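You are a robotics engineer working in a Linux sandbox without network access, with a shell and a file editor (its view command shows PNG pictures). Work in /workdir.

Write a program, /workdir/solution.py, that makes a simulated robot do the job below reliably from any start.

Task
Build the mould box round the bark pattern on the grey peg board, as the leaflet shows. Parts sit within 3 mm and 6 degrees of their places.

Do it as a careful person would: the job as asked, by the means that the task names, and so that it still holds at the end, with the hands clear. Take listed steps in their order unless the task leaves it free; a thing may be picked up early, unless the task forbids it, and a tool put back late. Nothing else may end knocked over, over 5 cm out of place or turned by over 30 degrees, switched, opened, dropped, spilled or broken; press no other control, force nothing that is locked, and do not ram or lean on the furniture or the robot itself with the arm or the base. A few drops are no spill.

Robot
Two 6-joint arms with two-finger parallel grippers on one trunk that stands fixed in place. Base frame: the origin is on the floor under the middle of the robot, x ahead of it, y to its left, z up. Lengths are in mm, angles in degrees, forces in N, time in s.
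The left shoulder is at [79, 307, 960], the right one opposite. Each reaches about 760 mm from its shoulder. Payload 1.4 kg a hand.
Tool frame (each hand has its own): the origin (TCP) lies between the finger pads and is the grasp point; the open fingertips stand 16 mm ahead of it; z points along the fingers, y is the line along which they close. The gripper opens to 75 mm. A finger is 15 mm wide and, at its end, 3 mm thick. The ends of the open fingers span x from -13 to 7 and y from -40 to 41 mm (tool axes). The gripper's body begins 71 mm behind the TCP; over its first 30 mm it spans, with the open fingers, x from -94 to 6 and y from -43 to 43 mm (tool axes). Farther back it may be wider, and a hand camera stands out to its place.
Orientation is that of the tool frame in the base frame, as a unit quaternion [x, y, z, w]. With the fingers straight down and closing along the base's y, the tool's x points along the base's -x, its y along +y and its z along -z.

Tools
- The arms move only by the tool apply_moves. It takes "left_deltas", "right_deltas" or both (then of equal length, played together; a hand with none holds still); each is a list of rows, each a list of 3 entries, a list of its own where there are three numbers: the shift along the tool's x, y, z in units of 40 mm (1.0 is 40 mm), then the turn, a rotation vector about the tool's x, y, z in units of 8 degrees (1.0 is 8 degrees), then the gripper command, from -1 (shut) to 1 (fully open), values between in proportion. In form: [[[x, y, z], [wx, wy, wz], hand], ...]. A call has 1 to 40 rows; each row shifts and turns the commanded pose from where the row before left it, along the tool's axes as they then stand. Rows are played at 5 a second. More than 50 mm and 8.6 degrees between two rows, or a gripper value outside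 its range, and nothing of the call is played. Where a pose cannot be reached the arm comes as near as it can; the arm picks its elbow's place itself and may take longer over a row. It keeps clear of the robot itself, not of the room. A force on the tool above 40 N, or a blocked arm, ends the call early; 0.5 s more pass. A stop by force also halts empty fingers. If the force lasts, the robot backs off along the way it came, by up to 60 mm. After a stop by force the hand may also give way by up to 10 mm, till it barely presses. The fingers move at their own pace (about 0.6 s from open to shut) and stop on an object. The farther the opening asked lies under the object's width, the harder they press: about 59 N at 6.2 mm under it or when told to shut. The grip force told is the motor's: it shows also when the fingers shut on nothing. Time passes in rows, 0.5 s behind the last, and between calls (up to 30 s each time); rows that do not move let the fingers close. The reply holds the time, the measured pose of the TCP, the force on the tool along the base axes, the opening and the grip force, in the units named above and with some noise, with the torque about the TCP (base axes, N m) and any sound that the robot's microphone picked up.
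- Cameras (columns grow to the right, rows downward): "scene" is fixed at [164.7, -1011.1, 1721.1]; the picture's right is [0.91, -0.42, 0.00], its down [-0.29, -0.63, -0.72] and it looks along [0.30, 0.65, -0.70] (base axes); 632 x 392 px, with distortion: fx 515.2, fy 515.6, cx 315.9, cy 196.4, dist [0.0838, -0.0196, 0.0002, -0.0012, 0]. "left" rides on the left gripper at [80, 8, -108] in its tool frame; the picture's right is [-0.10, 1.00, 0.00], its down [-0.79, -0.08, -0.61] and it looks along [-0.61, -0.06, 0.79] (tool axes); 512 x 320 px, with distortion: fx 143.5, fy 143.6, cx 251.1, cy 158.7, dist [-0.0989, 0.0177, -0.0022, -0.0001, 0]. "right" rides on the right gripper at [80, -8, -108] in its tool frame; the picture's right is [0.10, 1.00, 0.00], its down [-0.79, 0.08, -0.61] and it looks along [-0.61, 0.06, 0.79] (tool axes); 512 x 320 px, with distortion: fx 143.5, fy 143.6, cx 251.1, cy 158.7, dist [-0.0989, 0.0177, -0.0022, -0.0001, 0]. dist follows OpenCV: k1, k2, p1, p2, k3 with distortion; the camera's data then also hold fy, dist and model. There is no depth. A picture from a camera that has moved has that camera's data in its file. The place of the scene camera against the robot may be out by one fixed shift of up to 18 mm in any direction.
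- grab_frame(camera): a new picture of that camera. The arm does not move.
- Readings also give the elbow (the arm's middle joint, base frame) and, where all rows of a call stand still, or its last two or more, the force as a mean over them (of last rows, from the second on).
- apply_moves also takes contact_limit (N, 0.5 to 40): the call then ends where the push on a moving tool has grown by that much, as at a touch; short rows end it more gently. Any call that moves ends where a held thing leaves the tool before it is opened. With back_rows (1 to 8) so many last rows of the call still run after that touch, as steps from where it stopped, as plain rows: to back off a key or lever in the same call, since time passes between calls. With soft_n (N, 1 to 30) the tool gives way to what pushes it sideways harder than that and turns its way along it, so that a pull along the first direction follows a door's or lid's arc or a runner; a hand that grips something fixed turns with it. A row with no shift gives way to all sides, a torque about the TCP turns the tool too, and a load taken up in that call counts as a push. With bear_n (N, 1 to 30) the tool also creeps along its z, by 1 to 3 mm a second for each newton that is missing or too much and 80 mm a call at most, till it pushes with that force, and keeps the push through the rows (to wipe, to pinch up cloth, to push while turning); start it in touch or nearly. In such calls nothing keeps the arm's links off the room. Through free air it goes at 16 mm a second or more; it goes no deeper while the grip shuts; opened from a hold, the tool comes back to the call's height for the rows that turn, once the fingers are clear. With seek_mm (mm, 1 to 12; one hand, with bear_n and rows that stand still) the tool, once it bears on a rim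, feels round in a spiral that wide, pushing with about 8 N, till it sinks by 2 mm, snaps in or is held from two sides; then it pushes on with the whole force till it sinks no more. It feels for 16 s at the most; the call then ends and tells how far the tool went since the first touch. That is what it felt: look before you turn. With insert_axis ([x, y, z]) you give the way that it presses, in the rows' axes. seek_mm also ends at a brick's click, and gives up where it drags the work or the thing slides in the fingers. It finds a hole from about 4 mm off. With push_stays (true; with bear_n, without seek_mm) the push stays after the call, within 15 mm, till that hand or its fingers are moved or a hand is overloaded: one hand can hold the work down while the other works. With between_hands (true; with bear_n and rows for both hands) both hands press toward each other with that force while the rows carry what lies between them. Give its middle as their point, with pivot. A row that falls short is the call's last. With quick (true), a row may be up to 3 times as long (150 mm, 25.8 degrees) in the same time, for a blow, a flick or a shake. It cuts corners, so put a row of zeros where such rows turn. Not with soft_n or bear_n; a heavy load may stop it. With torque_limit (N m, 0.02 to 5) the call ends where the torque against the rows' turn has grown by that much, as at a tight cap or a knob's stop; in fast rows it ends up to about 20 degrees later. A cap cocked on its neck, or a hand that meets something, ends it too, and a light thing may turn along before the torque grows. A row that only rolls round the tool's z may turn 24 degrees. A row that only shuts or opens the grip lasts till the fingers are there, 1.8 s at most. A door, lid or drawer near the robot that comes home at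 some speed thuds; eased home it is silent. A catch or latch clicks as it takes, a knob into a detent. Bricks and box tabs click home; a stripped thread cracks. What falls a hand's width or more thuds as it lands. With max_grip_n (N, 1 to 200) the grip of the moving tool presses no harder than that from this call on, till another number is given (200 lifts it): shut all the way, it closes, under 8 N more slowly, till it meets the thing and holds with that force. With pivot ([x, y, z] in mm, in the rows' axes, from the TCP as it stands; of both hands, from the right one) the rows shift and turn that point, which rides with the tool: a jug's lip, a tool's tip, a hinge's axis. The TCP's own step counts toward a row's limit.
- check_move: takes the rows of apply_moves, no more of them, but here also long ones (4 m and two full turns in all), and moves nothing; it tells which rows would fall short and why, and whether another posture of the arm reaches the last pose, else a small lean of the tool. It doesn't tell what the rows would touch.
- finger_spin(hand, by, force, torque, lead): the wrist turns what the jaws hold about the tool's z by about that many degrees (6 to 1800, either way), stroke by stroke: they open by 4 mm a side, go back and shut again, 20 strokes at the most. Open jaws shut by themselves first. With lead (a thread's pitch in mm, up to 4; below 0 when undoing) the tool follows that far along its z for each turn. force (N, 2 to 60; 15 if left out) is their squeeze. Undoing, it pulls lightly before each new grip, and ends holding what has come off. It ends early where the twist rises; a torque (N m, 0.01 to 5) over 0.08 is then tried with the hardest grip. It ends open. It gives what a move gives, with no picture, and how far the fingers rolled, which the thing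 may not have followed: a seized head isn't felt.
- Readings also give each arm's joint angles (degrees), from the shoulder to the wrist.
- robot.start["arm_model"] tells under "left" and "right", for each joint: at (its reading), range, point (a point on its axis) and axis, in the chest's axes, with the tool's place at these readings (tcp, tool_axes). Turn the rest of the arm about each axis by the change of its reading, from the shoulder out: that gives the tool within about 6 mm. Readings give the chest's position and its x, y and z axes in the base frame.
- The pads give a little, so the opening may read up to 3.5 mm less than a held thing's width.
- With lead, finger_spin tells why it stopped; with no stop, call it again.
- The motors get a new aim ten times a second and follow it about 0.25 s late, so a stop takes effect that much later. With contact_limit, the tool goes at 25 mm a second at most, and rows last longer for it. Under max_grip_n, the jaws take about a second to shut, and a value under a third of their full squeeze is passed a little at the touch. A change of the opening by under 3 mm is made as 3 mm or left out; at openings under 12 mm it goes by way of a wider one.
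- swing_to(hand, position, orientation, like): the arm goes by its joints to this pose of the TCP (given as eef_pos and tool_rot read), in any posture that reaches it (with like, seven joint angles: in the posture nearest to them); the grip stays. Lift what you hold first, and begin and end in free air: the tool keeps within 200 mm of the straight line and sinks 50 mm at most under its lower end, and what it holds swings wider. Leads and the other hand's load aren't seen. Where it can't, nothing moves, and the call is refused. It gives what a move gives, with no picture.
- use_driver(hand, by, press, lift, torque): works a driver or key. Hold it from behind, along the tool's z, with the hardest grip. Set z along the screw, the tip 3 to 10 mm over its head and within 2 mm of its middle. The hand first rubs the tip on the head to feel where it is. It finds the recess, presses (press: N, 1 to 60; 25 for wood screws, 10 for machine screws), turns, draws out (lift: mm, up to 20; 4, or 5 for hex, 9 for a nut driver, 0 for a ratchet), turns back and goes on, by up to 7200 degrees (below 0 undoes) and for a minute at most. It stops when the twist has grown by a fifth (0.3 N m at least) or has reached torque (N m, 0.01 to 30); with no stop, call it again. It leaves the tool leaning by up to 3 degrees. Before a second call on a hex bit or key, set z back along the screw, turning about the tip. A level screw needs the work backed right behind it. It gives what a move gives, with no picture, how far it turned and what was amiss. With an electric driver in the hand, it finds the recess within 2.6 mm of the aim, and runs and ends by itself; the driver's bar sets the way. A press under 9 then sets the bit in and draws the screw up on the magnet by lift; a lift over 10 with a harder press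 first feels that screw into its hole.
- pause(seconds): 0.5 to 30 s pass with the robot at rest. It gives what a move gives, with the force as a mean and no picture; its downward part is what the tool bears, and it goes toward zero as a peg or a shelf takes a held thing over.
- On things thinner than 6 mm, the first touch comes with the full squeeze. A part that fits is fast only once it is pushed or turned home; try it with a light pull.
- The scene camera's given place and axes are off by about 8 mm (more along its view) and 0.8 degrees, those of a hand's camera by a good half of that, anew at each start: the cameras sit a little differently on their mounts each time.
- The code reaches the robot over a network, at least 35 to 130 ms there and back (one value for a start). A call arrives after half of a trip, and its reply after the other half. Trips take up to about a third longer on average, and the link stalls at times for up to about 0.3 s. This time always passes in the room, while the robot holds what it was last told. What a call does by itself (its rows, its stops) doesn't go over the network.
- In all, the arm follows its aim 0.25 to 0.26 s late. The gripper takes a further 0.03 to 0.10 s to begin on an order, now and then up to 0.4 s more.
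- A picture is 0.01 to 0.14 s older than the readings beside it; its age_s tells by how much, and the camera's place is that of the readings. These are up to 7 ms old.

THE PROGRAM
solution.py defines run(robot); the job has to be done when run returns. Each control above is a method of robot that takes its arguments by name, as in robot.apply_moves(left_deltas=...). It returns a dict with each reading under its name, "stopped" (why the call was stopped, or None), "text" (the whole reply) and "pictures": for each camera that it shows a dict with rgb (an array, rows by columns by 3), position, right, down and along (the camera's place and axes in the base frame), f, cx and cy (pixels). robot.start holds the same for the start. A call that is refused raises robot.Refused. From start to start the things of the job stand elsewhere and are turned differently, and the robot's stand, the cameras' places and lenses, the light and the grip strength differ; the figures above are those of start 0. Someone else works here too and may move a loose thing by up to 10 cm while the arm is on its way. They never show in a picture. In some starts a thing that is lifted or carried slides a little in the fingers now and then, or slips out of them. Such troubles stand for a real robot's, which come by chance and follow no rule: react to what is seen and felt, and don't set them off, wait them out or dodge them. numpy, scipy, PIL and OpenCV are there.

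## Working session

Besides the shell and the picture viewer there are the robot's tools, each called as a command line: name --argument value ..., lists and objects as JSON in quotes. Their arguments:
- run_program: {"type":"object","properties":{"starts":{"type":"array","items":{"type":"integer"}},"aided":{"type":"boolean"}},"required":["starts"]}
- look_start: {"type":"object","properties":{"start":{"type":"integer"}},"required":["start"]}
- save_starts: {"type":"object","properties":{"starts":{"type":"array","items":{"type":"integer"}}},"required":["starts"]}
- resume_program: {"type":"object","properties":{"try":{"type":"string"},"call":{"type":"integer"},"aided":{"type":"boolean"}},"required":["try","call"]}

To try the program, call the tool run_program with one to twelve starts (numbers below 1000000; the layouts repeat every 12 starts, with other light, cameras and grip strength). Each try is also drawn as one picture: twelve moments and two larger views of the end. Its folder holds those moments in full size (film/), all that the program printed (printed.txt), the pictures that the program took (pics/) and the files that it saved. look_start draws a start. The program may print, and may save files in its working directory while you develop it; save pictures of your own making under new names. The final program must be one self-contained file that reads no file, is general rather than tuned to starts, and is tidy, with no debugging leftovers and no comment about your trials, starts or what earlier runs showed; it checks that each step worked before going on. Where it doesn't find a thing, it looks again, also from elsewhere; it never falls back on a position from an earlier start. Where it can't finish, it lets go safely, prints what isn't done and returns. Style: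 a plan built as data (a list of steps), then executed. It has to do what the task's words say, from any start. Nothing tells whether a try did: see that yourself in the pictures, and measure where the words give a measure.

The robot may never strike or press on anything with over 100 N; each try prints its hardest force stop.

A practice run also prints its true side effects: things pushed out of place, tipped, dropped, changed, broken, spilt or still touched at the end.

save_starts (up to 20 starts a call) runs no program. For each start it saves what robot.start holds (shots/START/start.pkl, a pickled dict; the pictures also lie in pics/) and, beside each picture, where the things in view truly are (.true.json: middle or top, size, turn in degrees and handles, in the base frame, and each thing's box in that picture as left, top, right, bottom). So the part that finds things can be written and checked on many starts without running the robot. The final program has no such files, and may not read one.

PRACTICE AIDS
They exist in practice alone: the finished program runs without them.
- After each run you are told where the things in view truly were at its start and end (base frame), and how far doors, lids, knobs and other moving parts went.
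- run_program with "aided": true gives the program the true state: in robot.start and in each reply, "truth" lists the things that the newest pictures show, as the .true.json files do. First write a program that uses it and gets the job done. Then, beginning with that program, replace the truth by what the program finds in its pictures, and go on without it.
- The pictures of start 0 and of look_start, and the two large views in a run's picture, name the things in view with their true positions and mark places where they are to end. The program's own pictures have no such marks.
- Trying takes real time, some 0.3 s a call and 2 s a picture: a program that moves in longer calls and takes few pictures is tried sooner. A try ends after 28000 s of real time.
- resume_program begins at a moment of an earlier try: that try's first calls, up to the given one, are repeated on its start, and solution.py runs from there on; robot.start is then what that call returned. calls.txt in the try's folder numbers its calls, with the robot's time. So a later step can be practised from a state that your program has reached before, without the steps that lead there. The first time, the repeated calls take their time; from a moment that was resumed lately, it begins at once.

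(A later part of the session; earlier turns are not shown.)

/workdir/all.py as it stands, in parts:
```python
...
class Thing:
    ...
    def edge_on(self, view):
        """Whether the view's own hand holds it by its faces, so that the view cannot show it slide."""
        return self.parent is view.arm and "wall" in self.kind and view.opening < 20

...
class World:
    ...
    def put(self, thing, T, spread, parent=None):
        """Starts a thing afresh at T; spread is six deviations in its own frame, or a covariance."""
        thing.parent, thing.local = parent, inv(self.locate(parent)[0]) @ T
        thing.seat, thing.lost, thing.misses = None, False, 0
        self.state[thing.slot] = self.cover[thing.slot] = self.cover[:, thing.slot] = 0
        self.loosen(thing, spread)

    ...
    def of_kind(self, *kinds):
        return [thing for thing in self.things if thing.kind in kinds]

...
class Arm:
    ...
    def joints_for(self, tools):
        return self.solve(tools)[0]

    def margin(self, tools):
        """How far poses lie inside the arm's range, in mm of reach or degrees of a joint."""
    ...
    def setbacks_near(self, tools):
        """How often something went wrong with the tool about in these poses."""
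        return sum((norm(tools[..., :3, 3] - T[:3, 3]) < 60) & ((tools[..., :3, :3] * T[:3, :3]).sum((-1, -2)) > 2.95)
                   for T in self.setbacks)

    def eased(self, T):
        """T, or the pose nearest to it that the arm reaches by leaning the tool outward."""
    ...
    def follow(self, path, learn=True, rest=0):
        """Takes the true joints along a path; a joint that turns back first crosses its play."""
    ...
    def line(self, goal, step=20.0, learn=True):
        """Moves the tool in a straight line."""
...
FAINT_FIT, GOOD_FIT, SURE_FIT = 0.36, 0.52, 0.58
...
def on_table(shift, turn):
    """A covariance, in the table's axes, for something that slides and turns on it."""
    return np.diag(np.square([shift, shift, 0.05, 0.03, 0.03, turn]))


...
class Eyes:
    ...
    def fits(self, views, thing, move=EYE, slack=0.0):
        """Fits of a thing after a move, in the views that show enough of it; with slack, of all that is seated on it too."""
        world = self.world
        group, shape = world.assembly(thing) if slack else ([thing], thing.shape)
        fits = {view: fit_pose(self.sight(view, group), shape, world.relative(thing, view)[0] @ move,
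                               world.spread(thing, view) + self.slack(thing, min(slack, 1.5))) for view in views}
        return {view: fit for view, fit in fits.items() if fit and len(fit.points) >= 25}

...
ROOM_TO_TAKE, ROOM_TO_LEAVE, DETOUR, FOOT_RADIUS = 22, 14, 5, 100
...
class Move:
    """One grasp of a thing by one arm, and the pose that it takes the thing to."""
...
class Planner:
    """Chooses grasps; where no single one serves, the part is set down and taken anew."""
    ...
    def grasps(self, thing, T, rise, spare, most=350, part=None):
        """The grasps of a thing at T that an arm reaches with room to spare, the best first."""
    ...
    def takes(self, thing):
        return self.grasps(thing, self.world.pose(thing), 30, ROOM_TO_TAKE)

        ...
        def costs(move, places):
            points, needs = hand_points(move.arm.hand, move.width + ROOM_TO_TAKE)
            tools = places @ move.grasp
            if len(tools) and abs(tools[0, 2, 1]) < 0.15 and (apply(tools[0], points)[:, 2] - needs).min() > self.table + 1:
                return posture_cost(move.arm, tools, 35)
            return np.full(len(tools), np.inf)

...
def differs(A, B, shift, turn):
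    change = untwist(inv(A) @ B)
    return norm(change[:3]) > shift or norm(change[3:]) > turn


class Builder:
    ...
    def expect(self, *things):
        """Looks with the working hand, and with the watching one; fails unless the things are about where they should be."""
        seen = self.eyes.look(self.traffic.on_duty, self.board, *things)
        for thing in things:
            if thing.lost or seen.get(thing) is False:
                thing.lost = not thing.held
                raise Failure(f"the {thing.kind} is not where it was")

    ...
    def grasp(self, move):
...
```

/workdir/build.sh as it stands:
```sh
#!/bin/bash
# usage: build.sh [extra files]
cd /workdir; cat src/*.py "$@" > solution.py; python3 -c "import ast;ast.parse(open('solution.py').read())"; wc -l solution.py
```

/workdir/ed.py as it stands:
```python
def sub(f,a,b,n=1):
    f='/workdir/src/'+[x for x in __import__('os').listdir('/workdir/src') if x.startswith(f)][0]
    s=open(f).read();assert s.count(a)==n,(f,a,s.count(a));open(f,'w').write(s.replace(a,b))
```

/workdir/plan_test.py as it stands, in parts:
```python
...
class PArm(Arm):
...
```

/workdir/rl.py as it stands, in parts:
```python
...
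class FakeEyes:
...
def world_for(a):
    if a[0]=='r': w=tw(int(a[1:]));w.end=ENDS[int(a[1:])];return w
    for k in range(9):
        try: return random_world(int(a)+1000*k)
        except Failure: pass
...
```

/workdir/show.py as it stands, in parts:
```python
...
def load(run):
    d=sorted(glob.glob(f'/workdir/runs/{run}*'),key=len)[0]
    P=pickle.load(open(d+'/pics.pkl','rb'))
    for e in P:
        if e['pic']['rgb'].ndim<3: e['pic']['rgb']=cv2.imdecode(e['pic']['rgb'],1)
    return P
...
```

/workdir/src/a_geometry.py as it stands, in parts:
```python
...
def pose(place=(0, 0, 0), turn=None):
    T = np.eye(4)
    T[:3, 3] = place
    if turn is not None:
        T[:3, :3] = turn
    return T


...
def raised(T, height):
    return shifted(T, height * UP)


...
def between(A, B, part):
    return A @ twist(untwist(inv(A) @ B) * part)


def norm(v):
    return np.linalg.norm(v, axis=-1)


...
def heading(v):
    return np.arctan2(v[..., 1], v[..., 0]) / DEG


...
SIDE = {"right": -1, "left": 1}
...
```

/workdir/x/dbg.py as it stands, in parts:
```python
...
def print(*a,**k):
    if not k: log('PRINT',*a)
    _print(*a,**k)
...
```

```bash
cd /workdir && cat > t.py <<'EOF'
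from rl import *
for run in ('023_start38','023_start50'):
    w=world_for('r2');s=np.load('state_%s.npy'%run);w.state[:len(s)]=s;w.state[w.table_slot]=0
    arms=[PArm(w,h) for h in SIDE];p=Planner(FakeEyes(w,arms,300))
    for t in w.of_kind('post','sprue pin'):
        if w.pose(t)[0,3]<650: continue
        T=w.pose(t);print(t.kind,T[:3,3],'%.0f'%heading(T[:3,0]))
        for m in p.takes(t)[:5]:
            tl=T@m.grasp;print('   cost %.1f'%m.cost,'w',m.width,m.grasp[:3,3],'pitch %.0f'%np.degrees(np.arctan2(-tl[2,0],-tl[2,2])),'margin %.1f %.1f'%(m.arm.margin(tl),m.arm.margin(raised(tl,30))))
EOF
python3 t.py
```

```text
post [ 686. -115.  740.] -30
   cost 12.0 w 42.5 [-3.25 -3.25 60.86] pitch 50 margin 10.1 7.4
   cost 14.2 w 42.5 [ 0.  0. 57.] pitch 50 margin 5.7 3.3
sprue pin [ 693. -214.  740.] 131
   cost 3.1 w 21.5 [ 1.63  1.63 61.93] pitch 50 margin 17.8 15.0
   cost 3.2 w 21.5 [ 4.33  4.33 66.14] pitch 50 margin 21.2 18.1
   cost 3.3 w 21.5 [ 1.59  5.92 66.14] pitch 50 margin 16.0 12.9
   cost 3.4 w 21.5 [ 0.59  2.22 61.93] pitch 50 margin 12.8 9.9
   cost 3.6 w 21.5 [ 4.33  4.33 69.14] pitch 50 margin 21.0 17.7
post [ 686. -115.  740.] -30
   cost 12.3 w 42.5 [-3.25 -3.25 60.86] pitch 50 margin 8.8 6.2
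sprue pin [ 693. -214.  740.] 131
   cost 3.2 w 21.5 [ 1.63  1.63 61.93] pitch 50 margin 16.5 13.7
   cost 3.2 w 21.5 [ 4.33  4.33 66.14] pitch 50 margin 19.9 16.9
   cost 3.5 w 21.5 [ 1.59  5.92 66.14] pitch 50 margin 14.6 11.5
   cost 3.6 w 21.5 [ 0.59  2.22 61.93] pitch 50 margin 11.4 8.6
   cost 3.7 w 21.5 [ 4.33  4.33 69.14] pitch 50 margin 19.7 16.5
```

```bash
cd /workdir && python3 - <<'EOF'
from ed import sub
sub('g','(57, 0), (57, 6), (46, 6)','(57, 0), (57, 6), (56, 11), (46, 6)')
# 3 setbacks
sub('g','''    cost = cost + 8 * arm.setbacks_near(tools)
    return np.where((margin > 3) & (tools[..., 2, 2] < -0.4), cost, np.inf)''','''    cost = cost + np.minimum(5 * arm.setbacks_near(tools), 12)
    return np.where((margin > 3) & (tools[..., 2, 2] < -0.4), cost, np.inf)''')
sub('g','''for g in np.argsort(costs)[:most] if costs[g] < 16]''','''for g in np.argsort(costs)[:most] if costs[g] < max(16, costs.min() + 4) < np.inf]''')
EOF
python3 t.py | grep -A5 "^post" | grep -v sprue | head -14
```

```text
post [ 686. -115.  740.] -30
   cost 11.6 w 42.5 [-5.96 -5.96 63.07] pitch 50 margin 13.7 11.0
   cost 12.0 w 42.5 [-3.25 -3.25 60.86] pitch 50 margin 10.1 7.4
   cost 14.2 w 42.5 [ 0.  0. 57.] pitch 50 margin 5.7 3.3
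   cost 3.1 w 21.5 [ 1.63  1.63 61.93] pitch 50 margin 17.8 15.0
--
post [ 686. -115.  740.] -30
   cost 11.8 w 42.5 [-5.96 -5.96 63.07] pitch 50 margin 12.5 9.8
   cost 12.3 w 42.5 [-3.25 -3.25 60.86] pitch 50 margin 8.8 6.2
   cost 3.2 w 21.5 [ 1.63  1.63 61.93] pitch 50 margin 16.5 13.7
   cost 3.2 w 21.5 [ 4.33  4.33 66.14] pitch 50 margin 19.9 16.9
```

```bash
cd /workdir && python3 - <<'EOF'
from ed import sub
sub('g','np.minimum(5 * arm.setbacks_near(tools), 12)','SETBACK * arm.setbacks_near(tools)')
sub('g','''            moves += [Move(costs[g], thing, arm, part.grasps[g], part.widths[g], part.families[g])
                      for g in np.argsort(costs)[:most] if costs[g] < max(16, costs.min() + 4) < np.inf]''','''            fair = costs - SETBACK * arm.setbacks_near(tools) < 16
            moves += [Move(costs[g], thing, arm, part.grasps[g], part.widths[g], part.families[g])
                      for g in np.argsort(costs)[:most] if fair[g]]''')
sub('g','ROOM_TO_TAKE, ROOM_TO_LEAVE, DETOUR, FOOT_RADIUS = 22, 14, 5, 100','ROOM_TO_TAKE, ROOM_TO_LEAVE, FOOT_RADIUS = 22, 14, 100\nDETOUR, SETBACK = 5, 8')
sub('j','''        planned = world.pose(thing) @ move.grasp

        def tool(height):''','''        planned = world.pose(thing) @ move.grasp
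        confirmed = thing in self.missed_at and norm(self.missed_at.pop(thing) - world.pose(thing)[:3, 3]) < 4

        def look():
            if confirmed:
                self.eyes.look([arm], self.board, thing)
            else:
                self.expect(thing)

        def tool(height):''')
sub('j','''        self.expect(thing)
        arm.line(arm.eased(tool(38)))
        self.expect(thing)
''','''        look()
        arm.line(arm.eased(tool(38)))
        look()
''')
sub('j','''                thing.lost = not thing.held
                raise''','''                thing.lost, self.missed_at[thing] = not thing.held, self.world.pose(thing)[:3, 3]
                raise''')
sub('j','self.calibrated, self.given_up = [], set()','self.calibrated, self.given_up, self.missed_at = [], set(), {}')
sub('j','''        """Brings the fingers to their place at a thing, looking twice on the way."""''','''        """Brings the fingers to their place at a thing, looking twice on the way.

        A thing that was missed and then found in the same place just shows badly from here.
        """''')
# 4
sub('f','''            if any(fit.support > GOOD_FIT and not thing.edge_on(view) for view, fit in fits.items()):''','''            needed = GOOD_FIT if thing.held or slack < 10 else SURE_FIT + 0.06 * (thing.kind == "board")
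            if any(fit.support > needed and not thing.edge_on(view) for view, fit in fits.items()):''')
# 6
sub('j','if self.drags > 1 and differs(self.berth, now, 4, 2):','if self.drags > 1 and differs(self.berth, now, 7, 3.5):')
EOF
sed -n 30,97p runs/023_start50/debug.txt | grep "PICK\|board \[" | cut -c1-190
```

```text
[62 76s] PICK board0 left [525.5  38.2 738.8] yaw -3 tilt 0 pitch 25>25 tcp [67.5 50.  42.4] cost 3.6 -> [489.1  59.2 738.8] yaw 10 tilt 0 stage
[66 110s]     board [525.6  38.5 738.7] yaw -3 tilt 0 tool [596.4  82.9 855.4] yaw 177 tilt 155 [([523.0, 39.0, 762.0], 176.0, 0)]
[69 113s]     board [525.6  38.5 739.1] yaw -3 tilt 0 tool [592.7  85.  813. ] yaw 176 tilt 156 [([523.0, 39.0, 762.0], 176.0, 0)]
[79 124s]     board [523.9  41.  738.7] yaw -2 tilt 0 tool [591.6  88.9 783.3] yaw 178 tilt 152 [([522.0, 41.0, 762.0], 178.0, 0)]
[82 128s]     board [522.   43.5 739.2] yaw 1 tilt 0 tool [587.4  94.8 783.8] yaw -179 tilt 153 [([520.0, 44.0, 762.0], -179.0, 0)]
[85 131s]     board [517.1  48.7 739.4] yaw 6 tilt 0 tool [578.7 105.3 784.1] yaw -174 tilt 154 [([515.0, 49.0, 762.0], -174.0, 0)]
[88 134s]     board [517.4  52.4 739.6] yaw 8 tilt 0 tool [575.8 111.4 784.2] yaw -172 tilt 152 [([515.0, 52.0, 762.0], -172.0, 0)]
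[91 137s]     board [515.8  54.1 739.6] yaw 9 tilt 0 tool [572.9 114.6 784.2] yaw -171 tilt 153 [([514.0, 54.0, 762.0], -170.0, 0)]
[94 140s]     board [511.3  56.5 739.7] yaw 11 tilt 0 tool [566.2 119.1 784.5] yaw -169 tilt 153 [([509.0, 56.0, 762.0], -168.0, 0)]
[97 143s]     board [506.8  57.6 739.7] yaw 12 tilt 0 tool [560.2 120.8 784.5] yaw -168 tilt 154 [([504.0, 58.0, 762.0], -168.0, 0)]
[100 146s]     board [506.3  57.6 739.4] yaw 12 tilt 0 tool [560.2 121.1 784.1] yaw -168 tilt 153 [([504.0, 58.0, 762.0], -168.0, 0)]
[103 149s]     board [506.6  57.6 739.5] yaw 12 tilt 0 tool [560.1 120.9 784.1] yaw -169 tilt 153 [([504.0, 58.0, 762.0], -168.0, 0)]
[106 152s]     board [506.4  57.7 739.6] yaw 12 tilt 0 tool [560.  121.1 784.2] yaw -169 tilt 153 [([504.0, 58.0, 762.0], -168.0, 0)]
[109 155s]     board [505.9  57.3 739.5] yaw 12 tilt 0 tool [559.3 120.6 784.3] yaw -169 tilt 153 [([503.0, 57.0, 762.0], -168.0, 0)]
[112 158s]     board [503.4  57.1 739.5] yaw 12 tilt 0 tool [557.3 119.9 784.2] yaw -169 tilt 154 [([501.0, 57.0, 762.0], -168.0, 0)]
[117 164s]     board [502.4  56.8 739.5] yaw 12 tilt 0 tool [556.7 119.1 854. ] yaw -169 tilt 154 [([500.0, 57.0, 762.0], -168.0, 0)]
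[117 164s] PICK board0 left [502.4  56.8 739.5] yaw 12 tilt 0 pitch 35>35 tcp [ 66.6 -50.   41.9] cost 3.6 -> [489.1  59.2 738.8] yaw 10 tilt 0 stage
[121 168s]     board [502.3  56.8 739.6] yaw 12 tilt 0 tool [574.5  21.8 841.1] yaw -169 tilt 146 [([500.0, 57.0, 762.0], -168.0, 0)]
[124 171s]     board [502.3  56.8 739.8] yaw 12 tilt 0 tool [575.2  21.6 818.3] yaw -168 tilt 145 [([500.0, 57.0, 762.0], -168.0, 0)]
[132 180s]     board [497.4  56.5 740.1] yaw 10 tilt 0 tool [572.9  19.2 780.6] yaw -170 tilt 143 [([495.0, 57.0, 762.0], -170.0, 0)]
[135 183s]     board [494.9  56.9 740.1] yaw 10 tilt 0 tool [570.   19.1 780.8] yaw -170 tilt 143 [([492.0, 57.0, 762.0], -170.0, 0)]
[138 186s]     board [490.4  58.3 740.1] yaw 9 tilt 0 tool [565.3  19.4 780.4] yaw -171 tilt 145 [([488.0, 58.0, 762.0], -171.0, 0)]
[143 191s]     board [490.3  58.1 740.3] yaw 9 tilt 0 tool [563.   20.  852.8] yaw -171 tilt 145 [([488.0, 58.0, 762.0], -171.0, 0)]
```

```bash
cd /workdir && python3 - <<'EOF'
from ed import sub
sub('f','''GOOD_FIT if thing.held or slack < 10 else SURE_FIT + 0.06 * (thing.kind == "board")''','GOOD_FIT if thing.held or slack < 10 else CLEAR_FIT')
sub('f','FAINT_FIT, GOOD_FIT, SURE_FIT = 0.36, 0.52, 0.58','FAINT_FIT, GOOD_FIT, SURE_FIT, CLEAR_FIT = 0.36, 0.52, 0.58, 0.65')
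sub('h','candidate.merit > 0.66','candidate.merit > CLEAR_FIT')
sub('j','differs(self.berth, now, 7, 3.5)','differs(self.berth, now, 6, 3)')
sub('g','within 45 mm and 26 degrees','within 42 mm and 26 degrees')
sub('j','''        self.world.put(thing, move.target, on_table(5, 5))
        arm.follow(arm.joints_for(np.array(path)), learn=False)
        self.expect(thing)
''','''        self.world.put(thing, between(now, move.target, 0.8), on_table(5, 5))
        thing.lost = True
        arm.follow(arm.joints_for(np.array(path)), learn=False)
''')
sub('j','''"""Draws a flat part over the table with the fingertips on its top."""''','''"""Draws a flat part over the table with the fingertips on its top; it trails them, so it is then sought anew."""''')
EOF
grep -l "left the tool" runs/*/debug.txt; for r in $(grep -l "left the tool" runs/0[12][0-9]*/debug.txt | tail -5); do echo == $r; grep -A7 -B3 "left the tool" $r | cut -c1-200 | head -24; done
```

```text
runs/014_start15/debug.txt
runs/014_start17/debug.txt
runs/022_start42/debug.txt
runs/022_start45/debug.txt
== runs/014_start15/debug.txt
[53 72s]   pic 15 left board0:0.79 
[56 76s]   settled [ 0.5 -0.1 -0.1] rot [-0.2 -0.6  0. ]
[57 78s]   hold 51.1 [ 0.4  0.  -0.4 -0.   0.6 -0. ]
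[58 80s]    !! stopped in row 6 (left hand): the held thing left the tool; the commanded pose is now the measured one []
[58 80s] FAILURE the left arm stopped in row 6 (left hand): the held thing left the tool; the commanded pose is now the measured one
[62 84s]   pic 16 left board0:0.81 
[62 84s] truth {'name': 'bark pattern', 'centre': [418.0, 228.0, 749.0], 'size': [76.0, 52.0, 18.0], 'yaw': 177.0, 'tilt': 0, 'foot_top_z': [740.0, 758.0]}
[62 84s] PICK pattern9 left [418.  228.  738.6] pitch 35 tcp [ 9.2  0.  21.1] cost 4.8 -> [ 495.7 -110.   760.4] seat
[65 86s]   pic 17 left board0:0.81 
[67 88s]   pic 18 left board0:0.78 
[69 91s]   settled [-0.4  0.1 -0.8] rot [-0.2  0.1 -0.1]
[70 92s]   hold 51.1 [-0.5 -0.  -0.5 -0.  -0.   0. ]
== runs/014_start17/debug.txt
[53 68s]   pic 15 left board0:0.74 
[56 72s]   settled [-0.5  0.1 -0.8] rot [-0.2 -0.2  0.3]
[57 73s]   hold 51.3 [ 0.3  0.  -0.6 -0.   0.5  0. ]
[58 76s]    !! stopped in row 7 (left hand): the held thing left the tool; the commanded pose is now the measured one []
[58 76s] FAILURE the left arm stopped in row 7 (left hand): the held thing left the tool; the commanded pose is now the measured one
[62 79s]   pic 16 left board0:0.77 
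[62 79s] truth {'name': 'bark pattern', 'centre': [383.0, 262.0, 749.0], 'size': [76.0, 52.0, 18.0], 'yaw': 177.0, 'tilt': 0, 'foot_top_z': [740.0, 758.0]}
[62 79s] PICK pattern9 left [383.  262.  737.1] pitch 30 tcp [ 8.   0.  21.9] cost 5.9 -> [507.  -81.3 758.6] seat
[65 82s]   pic 17 left board0:0.78 
[67 83s]   pic 18 left board0:0.76 
[68 85s]   settled [-0.2 -0.6  1.4] rot [0.1 0.5 0. ]
[69 86s]   hold 51.1 [ 0.7 -0.   1.3  0.  -0.2  0. ]
--
[194 243s]   hold 29.6 [ 0.7  0.   2.  -0.   0.1 -0. ]
[196 245s]   pic 45 right board0:0.82 post4:0.40 inhand [ 0.7 -0.   1.6 -0.1 -0.4  0. ]
[196 245s]       rel est [246.9 101.1  58. ] true [244.9 101.   57. ] tilt 2 yaw -2.9 -3
[197 247s]    !! stopped in row 5 (right hand): the held thing left the tool; the commanded pose is now the measured one []
[197 247s] FAILURE the right arm stopped in row 5 (right hand): the held thing left the tool; the commanded pose is now the measured one
[201 251s]   pic 46 right board0:0.83 
[201 251s] truth {'name': 'corner post', 'centre': [627.0, -380.0, 755.0], 'size': [30.0, 30.0, 66.0], 'yaw': -61.0, 'tilt': 90, 'foot_top_z': [740.0, 770.0]}
[201 251s]   on board post1 [70.3 50.1 22.7] yaw 179.5 tilt 0.4
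[201 251s]   on board post2 [-70.6 -49.7  22.5] yaw 0.3 tilt 0.1
[201 251s]   on board post3 [ 70.2 -49.4  22.2] yaw 89.5 tilt 0.1
[201 251s]   on board pattern9 [ 0.5  0.2 22.9] yaw -179.0 tilt 0.5
== runs/022_start42/debug.txt
[334 434s]   settled [ 1.  -0.1  1.4] rot [ 0.1 -0.1 -0.2] 
[335 436s]   hold 29.5 [ 1.  -0.2 -0.2 -0.1  0.2  0.2]
[338 439s]   pic 76 r *sprue13:0.64 post11:0.53  inhand [ 0.9  0.1  1.6 -0.2  1.7  0.2] err [ 2.8  3.6 -0.1] tilt 4/2
[339 441s]    !! stopped in row 5 (right hand): the held thing left the tool; the commanded pose is now the measured one []
[339 441s] PRINT Trying again: the right arm stopped in row 5 (right hand): the held thing left the tool; the commanded pose is now the measured one.
[346 449s]   pic 77 r   
[350 454s]   pic 78 r   
[354 460s]   pic 79 r   
[354 460s]    cands post [30. 30. 66.] 0.0 0.80 0.32 [ 829.7 -258.4  740.4] yaw -90 tilt 0 | 0.85 0.20 [ 751.6 -239.9  740.5] yaw -90 tilt 0
[354 460s]    cands post [30. 30. 66.] 0 0.85 0.33 [ 771.5 -238.1  826.6] yaw 14 tilt 171 | 0.80 0.32 [ 832.6 -261.6  745.6] yaw -92 tilt 7
[354 460s]    cands post [30. 30. 66.] 20 0.92 0.21 [ 723.6 -138.5  764. ] yaw -79 tilt 13 | 0.79 0.27 [ 739.8 -103.9  771.9] yaw -90 tilt 13
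[354 460s]    cands post [66. 30. 30.] 0 1.79 0.57 [ 670.3 -404.8  754.9] yaw 60 tilt 90 | 1.17 0.36 [ 861.9 -264.8  759.1] yaw 49 tilt 86
== runs/022_start45/debug.txt
[74 119s]   settled [-0.6  0.1 -1.2] rot [-0.1 -0.  -0.1] 
[75 120s]   hold 51.5 [-0.5 -0.2 -1.3 -0.2 -0.1  0.2]
[78 123s]   pic 16 r board0:0.68 pattern6:0.55  inhand [-0.9 -0.1 -1.7  0.1 -0.2  0.3] err [-0.4  1.9 -1.9] tilt 1/1
[80 128s]    !! stopped in row 9 (right hand): the held thing left the tool; the commanded pose is now the measured one []
[80 128s] PRINT Trying again: the right arm stopped in row 9 (right hand): the held thing left the tool; the commanded pose is now the measured one.
[87 136s]   pic 17 r   
[91 141s]   pic 18 r   
[95 145s]   pic 19 r   
[95 145s]    cands pattern [76.  52.  13.4] 0.0 1.54 0.65 [402.2  -0.9 735.9] yaw 75 tilt 0 | 0.68 0.49 [210.6  80.  736.5] yaw 90 tilt 0
[95 145s]    cands pattern [76.  52.  13.4] 0 1.54 0.66 [402.5  -0.7 735.7] yaw 75 tilt 1 | 0.68 0.56 [210.7  83.2 730. ] yaw 90 tilt 3
[95 145s]    cands pattern [76.  52.  13.4] 20 0.88 0.66 [402.5  -1.7 737.1] yaw 75 tilt 2 | 0.58 0.52 [210.6  73.6 741.6] yaw 91 tilt 6
[95 145s] ADOPT pattern6 [402.3  -1.8 736.5] yaw 75 tilt 0
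```

```bash
cd /workdir && for r in 022_start42 022_start45; do echo == $r; grep -A400 "left the tool" runs/$r/debug.txt | grep "PICK\|ADOPT\| truth \|PRINT\|SEATED\|END" | cut -c1-200 | head -14; done; ./build.sh x/dbg.py
```

```text
== 022_start42
[339 441s] PRINT Trying again: the right arm stopped in row 5 (right hand): the held thing left the tool; the commanded pose is now the measured one.
[354 460s] ADOPT post11 [ 670.9 -405.   755.1] yaw 60 tilt 90
[354 460s]       truth {'centre': [686.0, -413.0, 773.0], 'yaw': -132.0, 'tilt': 0} est centre [ 642.3 -388.5  755.1]
[354 460s] PICK post12 right [ 689.9 -411.   740.1] yaw -132 tilt 0 pitch 45>45 tcp [ 0.  0. 36.] cost 4.7 -> [453.2 -12.3 762.2] yaw -57 tilt 0 seat
[378 506s] PRINT Trying again: the post has slid in the fingers.
[421 556s]   SEATED post12 [-0.1 -0.3  1.3 -0.3 -0.3 -0.4]
[421 556s] PICK post11 right [ 670.4 -405.4  754.8] yaw 60 tilt 90 pitch 25>25 tcp [ 0.  -5.4 48.5] cost 20.4 -> [443.3 163.3 754.9] yaw 135 tilt 90 stage
[457 608s] PICK post11 left [446.1 165.6 755.2] yaw 136 tilt 90 pitch -40>50 tcp [ 0.  -4.6 60.9] cost 11.7 -> [537.3  41.7 761.8] yaw -147 tilt 0 seat
[519 687s]   SEATED post11 [-0.2  0.   1.1  0.2 -0.1  0.2]
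[519 687s] PICK notchedW4 left [554.6 222.2 746.3] yaw -9 tilt 0 pitch 30>30 tcp [ 0.  0. 34.] cost 3.2 -> [495.7  14.4 761.4] yaw 33 tilt 0 seat
[564 744s]   SEATED notchedW4 [-1.4  0.3  1.  -0.2 -0.3 -0. ]
[564 744s] PICK notchedW3 right [540.  122.8 746.1] yaw -8 tilt 0 pitch 60>60 tcp [12.  0. 51.] cost 10.7 -> [ 571.6 -103.   761.5] yaw 33 tilt 0 seat
[622 814s]   SEATED notchedW3 [ 0.3 -0.4  0.9 -0.2  0.3 -0.3]
[622 814s] PICK longW2 left [561.8 271.7 746.8] yaw -9 tilt 0 pitch 30>30 tcp [ 0.  0. 47.] cost 3.8 -> [491.6 -71.6 761.4] yaw -57 tilt 0 seat
== 022_start45
[80 128s] PRINT Trying again: the right arm stopped in row 9 (right hand): the held thing left the tool; the commanded pose is now the measured one.
[95 145s] ADOPT pattern6 [402.3  -1.8 736.5] yaw 75 tilt 0
[95 145s]       truth {'centre': [401.0, -3.0, 749.0], 'yaw': -104.0, 'tilt': 0} est centre [402.3  -1.8 743.2]
[95 145s] PICK pattern6 right [402.3  -1.8 736.5] yaw 75 tilt 0 pitch 5>5 tcp [-1.4  0.  21.9] cost 2.7 -> [ 495.8 -147.4  758.6] yaw -27 tilt 0 seat
[137 200s]   SEATED pattern6 [-0.5 -0.4  1.4 -1.2 -0.5  0.4]
[137 200s] PICK post9 right [ 300.  -213.6  737.3] yaw -6 tilt 0 pitch 15>15 tcp [ 0.  0. 36.] cost 1.5 -> [ 410.7 -160.2  758.7] yaw -27 tilt 0 seat
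[177 261s]   SEATED post9 [-0.2 -0.3  1.5 -0.3 -0.1 -0.4]
[177 261s] PICK post11 right [ 365.4 -499.4  737.4] yaw 140 tilt 0 pitch 15>15 tcp [ 0.  0. 36.] cost 1.5 -> [456.3 -71.2 758.6] yaw -117 tilt 0 seat
[221 326s]   SEATED post11 [-0.1 -0.2  0.9 -0.1  0.   0. ]
[221 326s] PICK post10 right [ 416.7 -558.5  737.8] yaw 20 tilt 0 pitch 20>20 tcp [ 0.  0. 36.] cost 1.6 -> [ 536.  -223.4  759.1] yaw 63 tilt 0 seat
[265 386s] PRINT Trying again: the post has slid in the fingers.
[308 440s]   SEATED post10 [-0.2  0.   0.7 -0.2  0.2 -0.4]
[308 440s] PICK post12 right [ 597.3 -338.1  737.6] yaw 169 tilt 1 pitch 25>25 tcp [ 0.  0. 36.] cost 2.1 -> [ 581.1 -133.9  759.3] yaw 153 tilt 0 seat
[359 502s]   SEATED post12 [-0.2 -0.3  0.5 -0.2  0.  -0. ]
2409 solution.py
```

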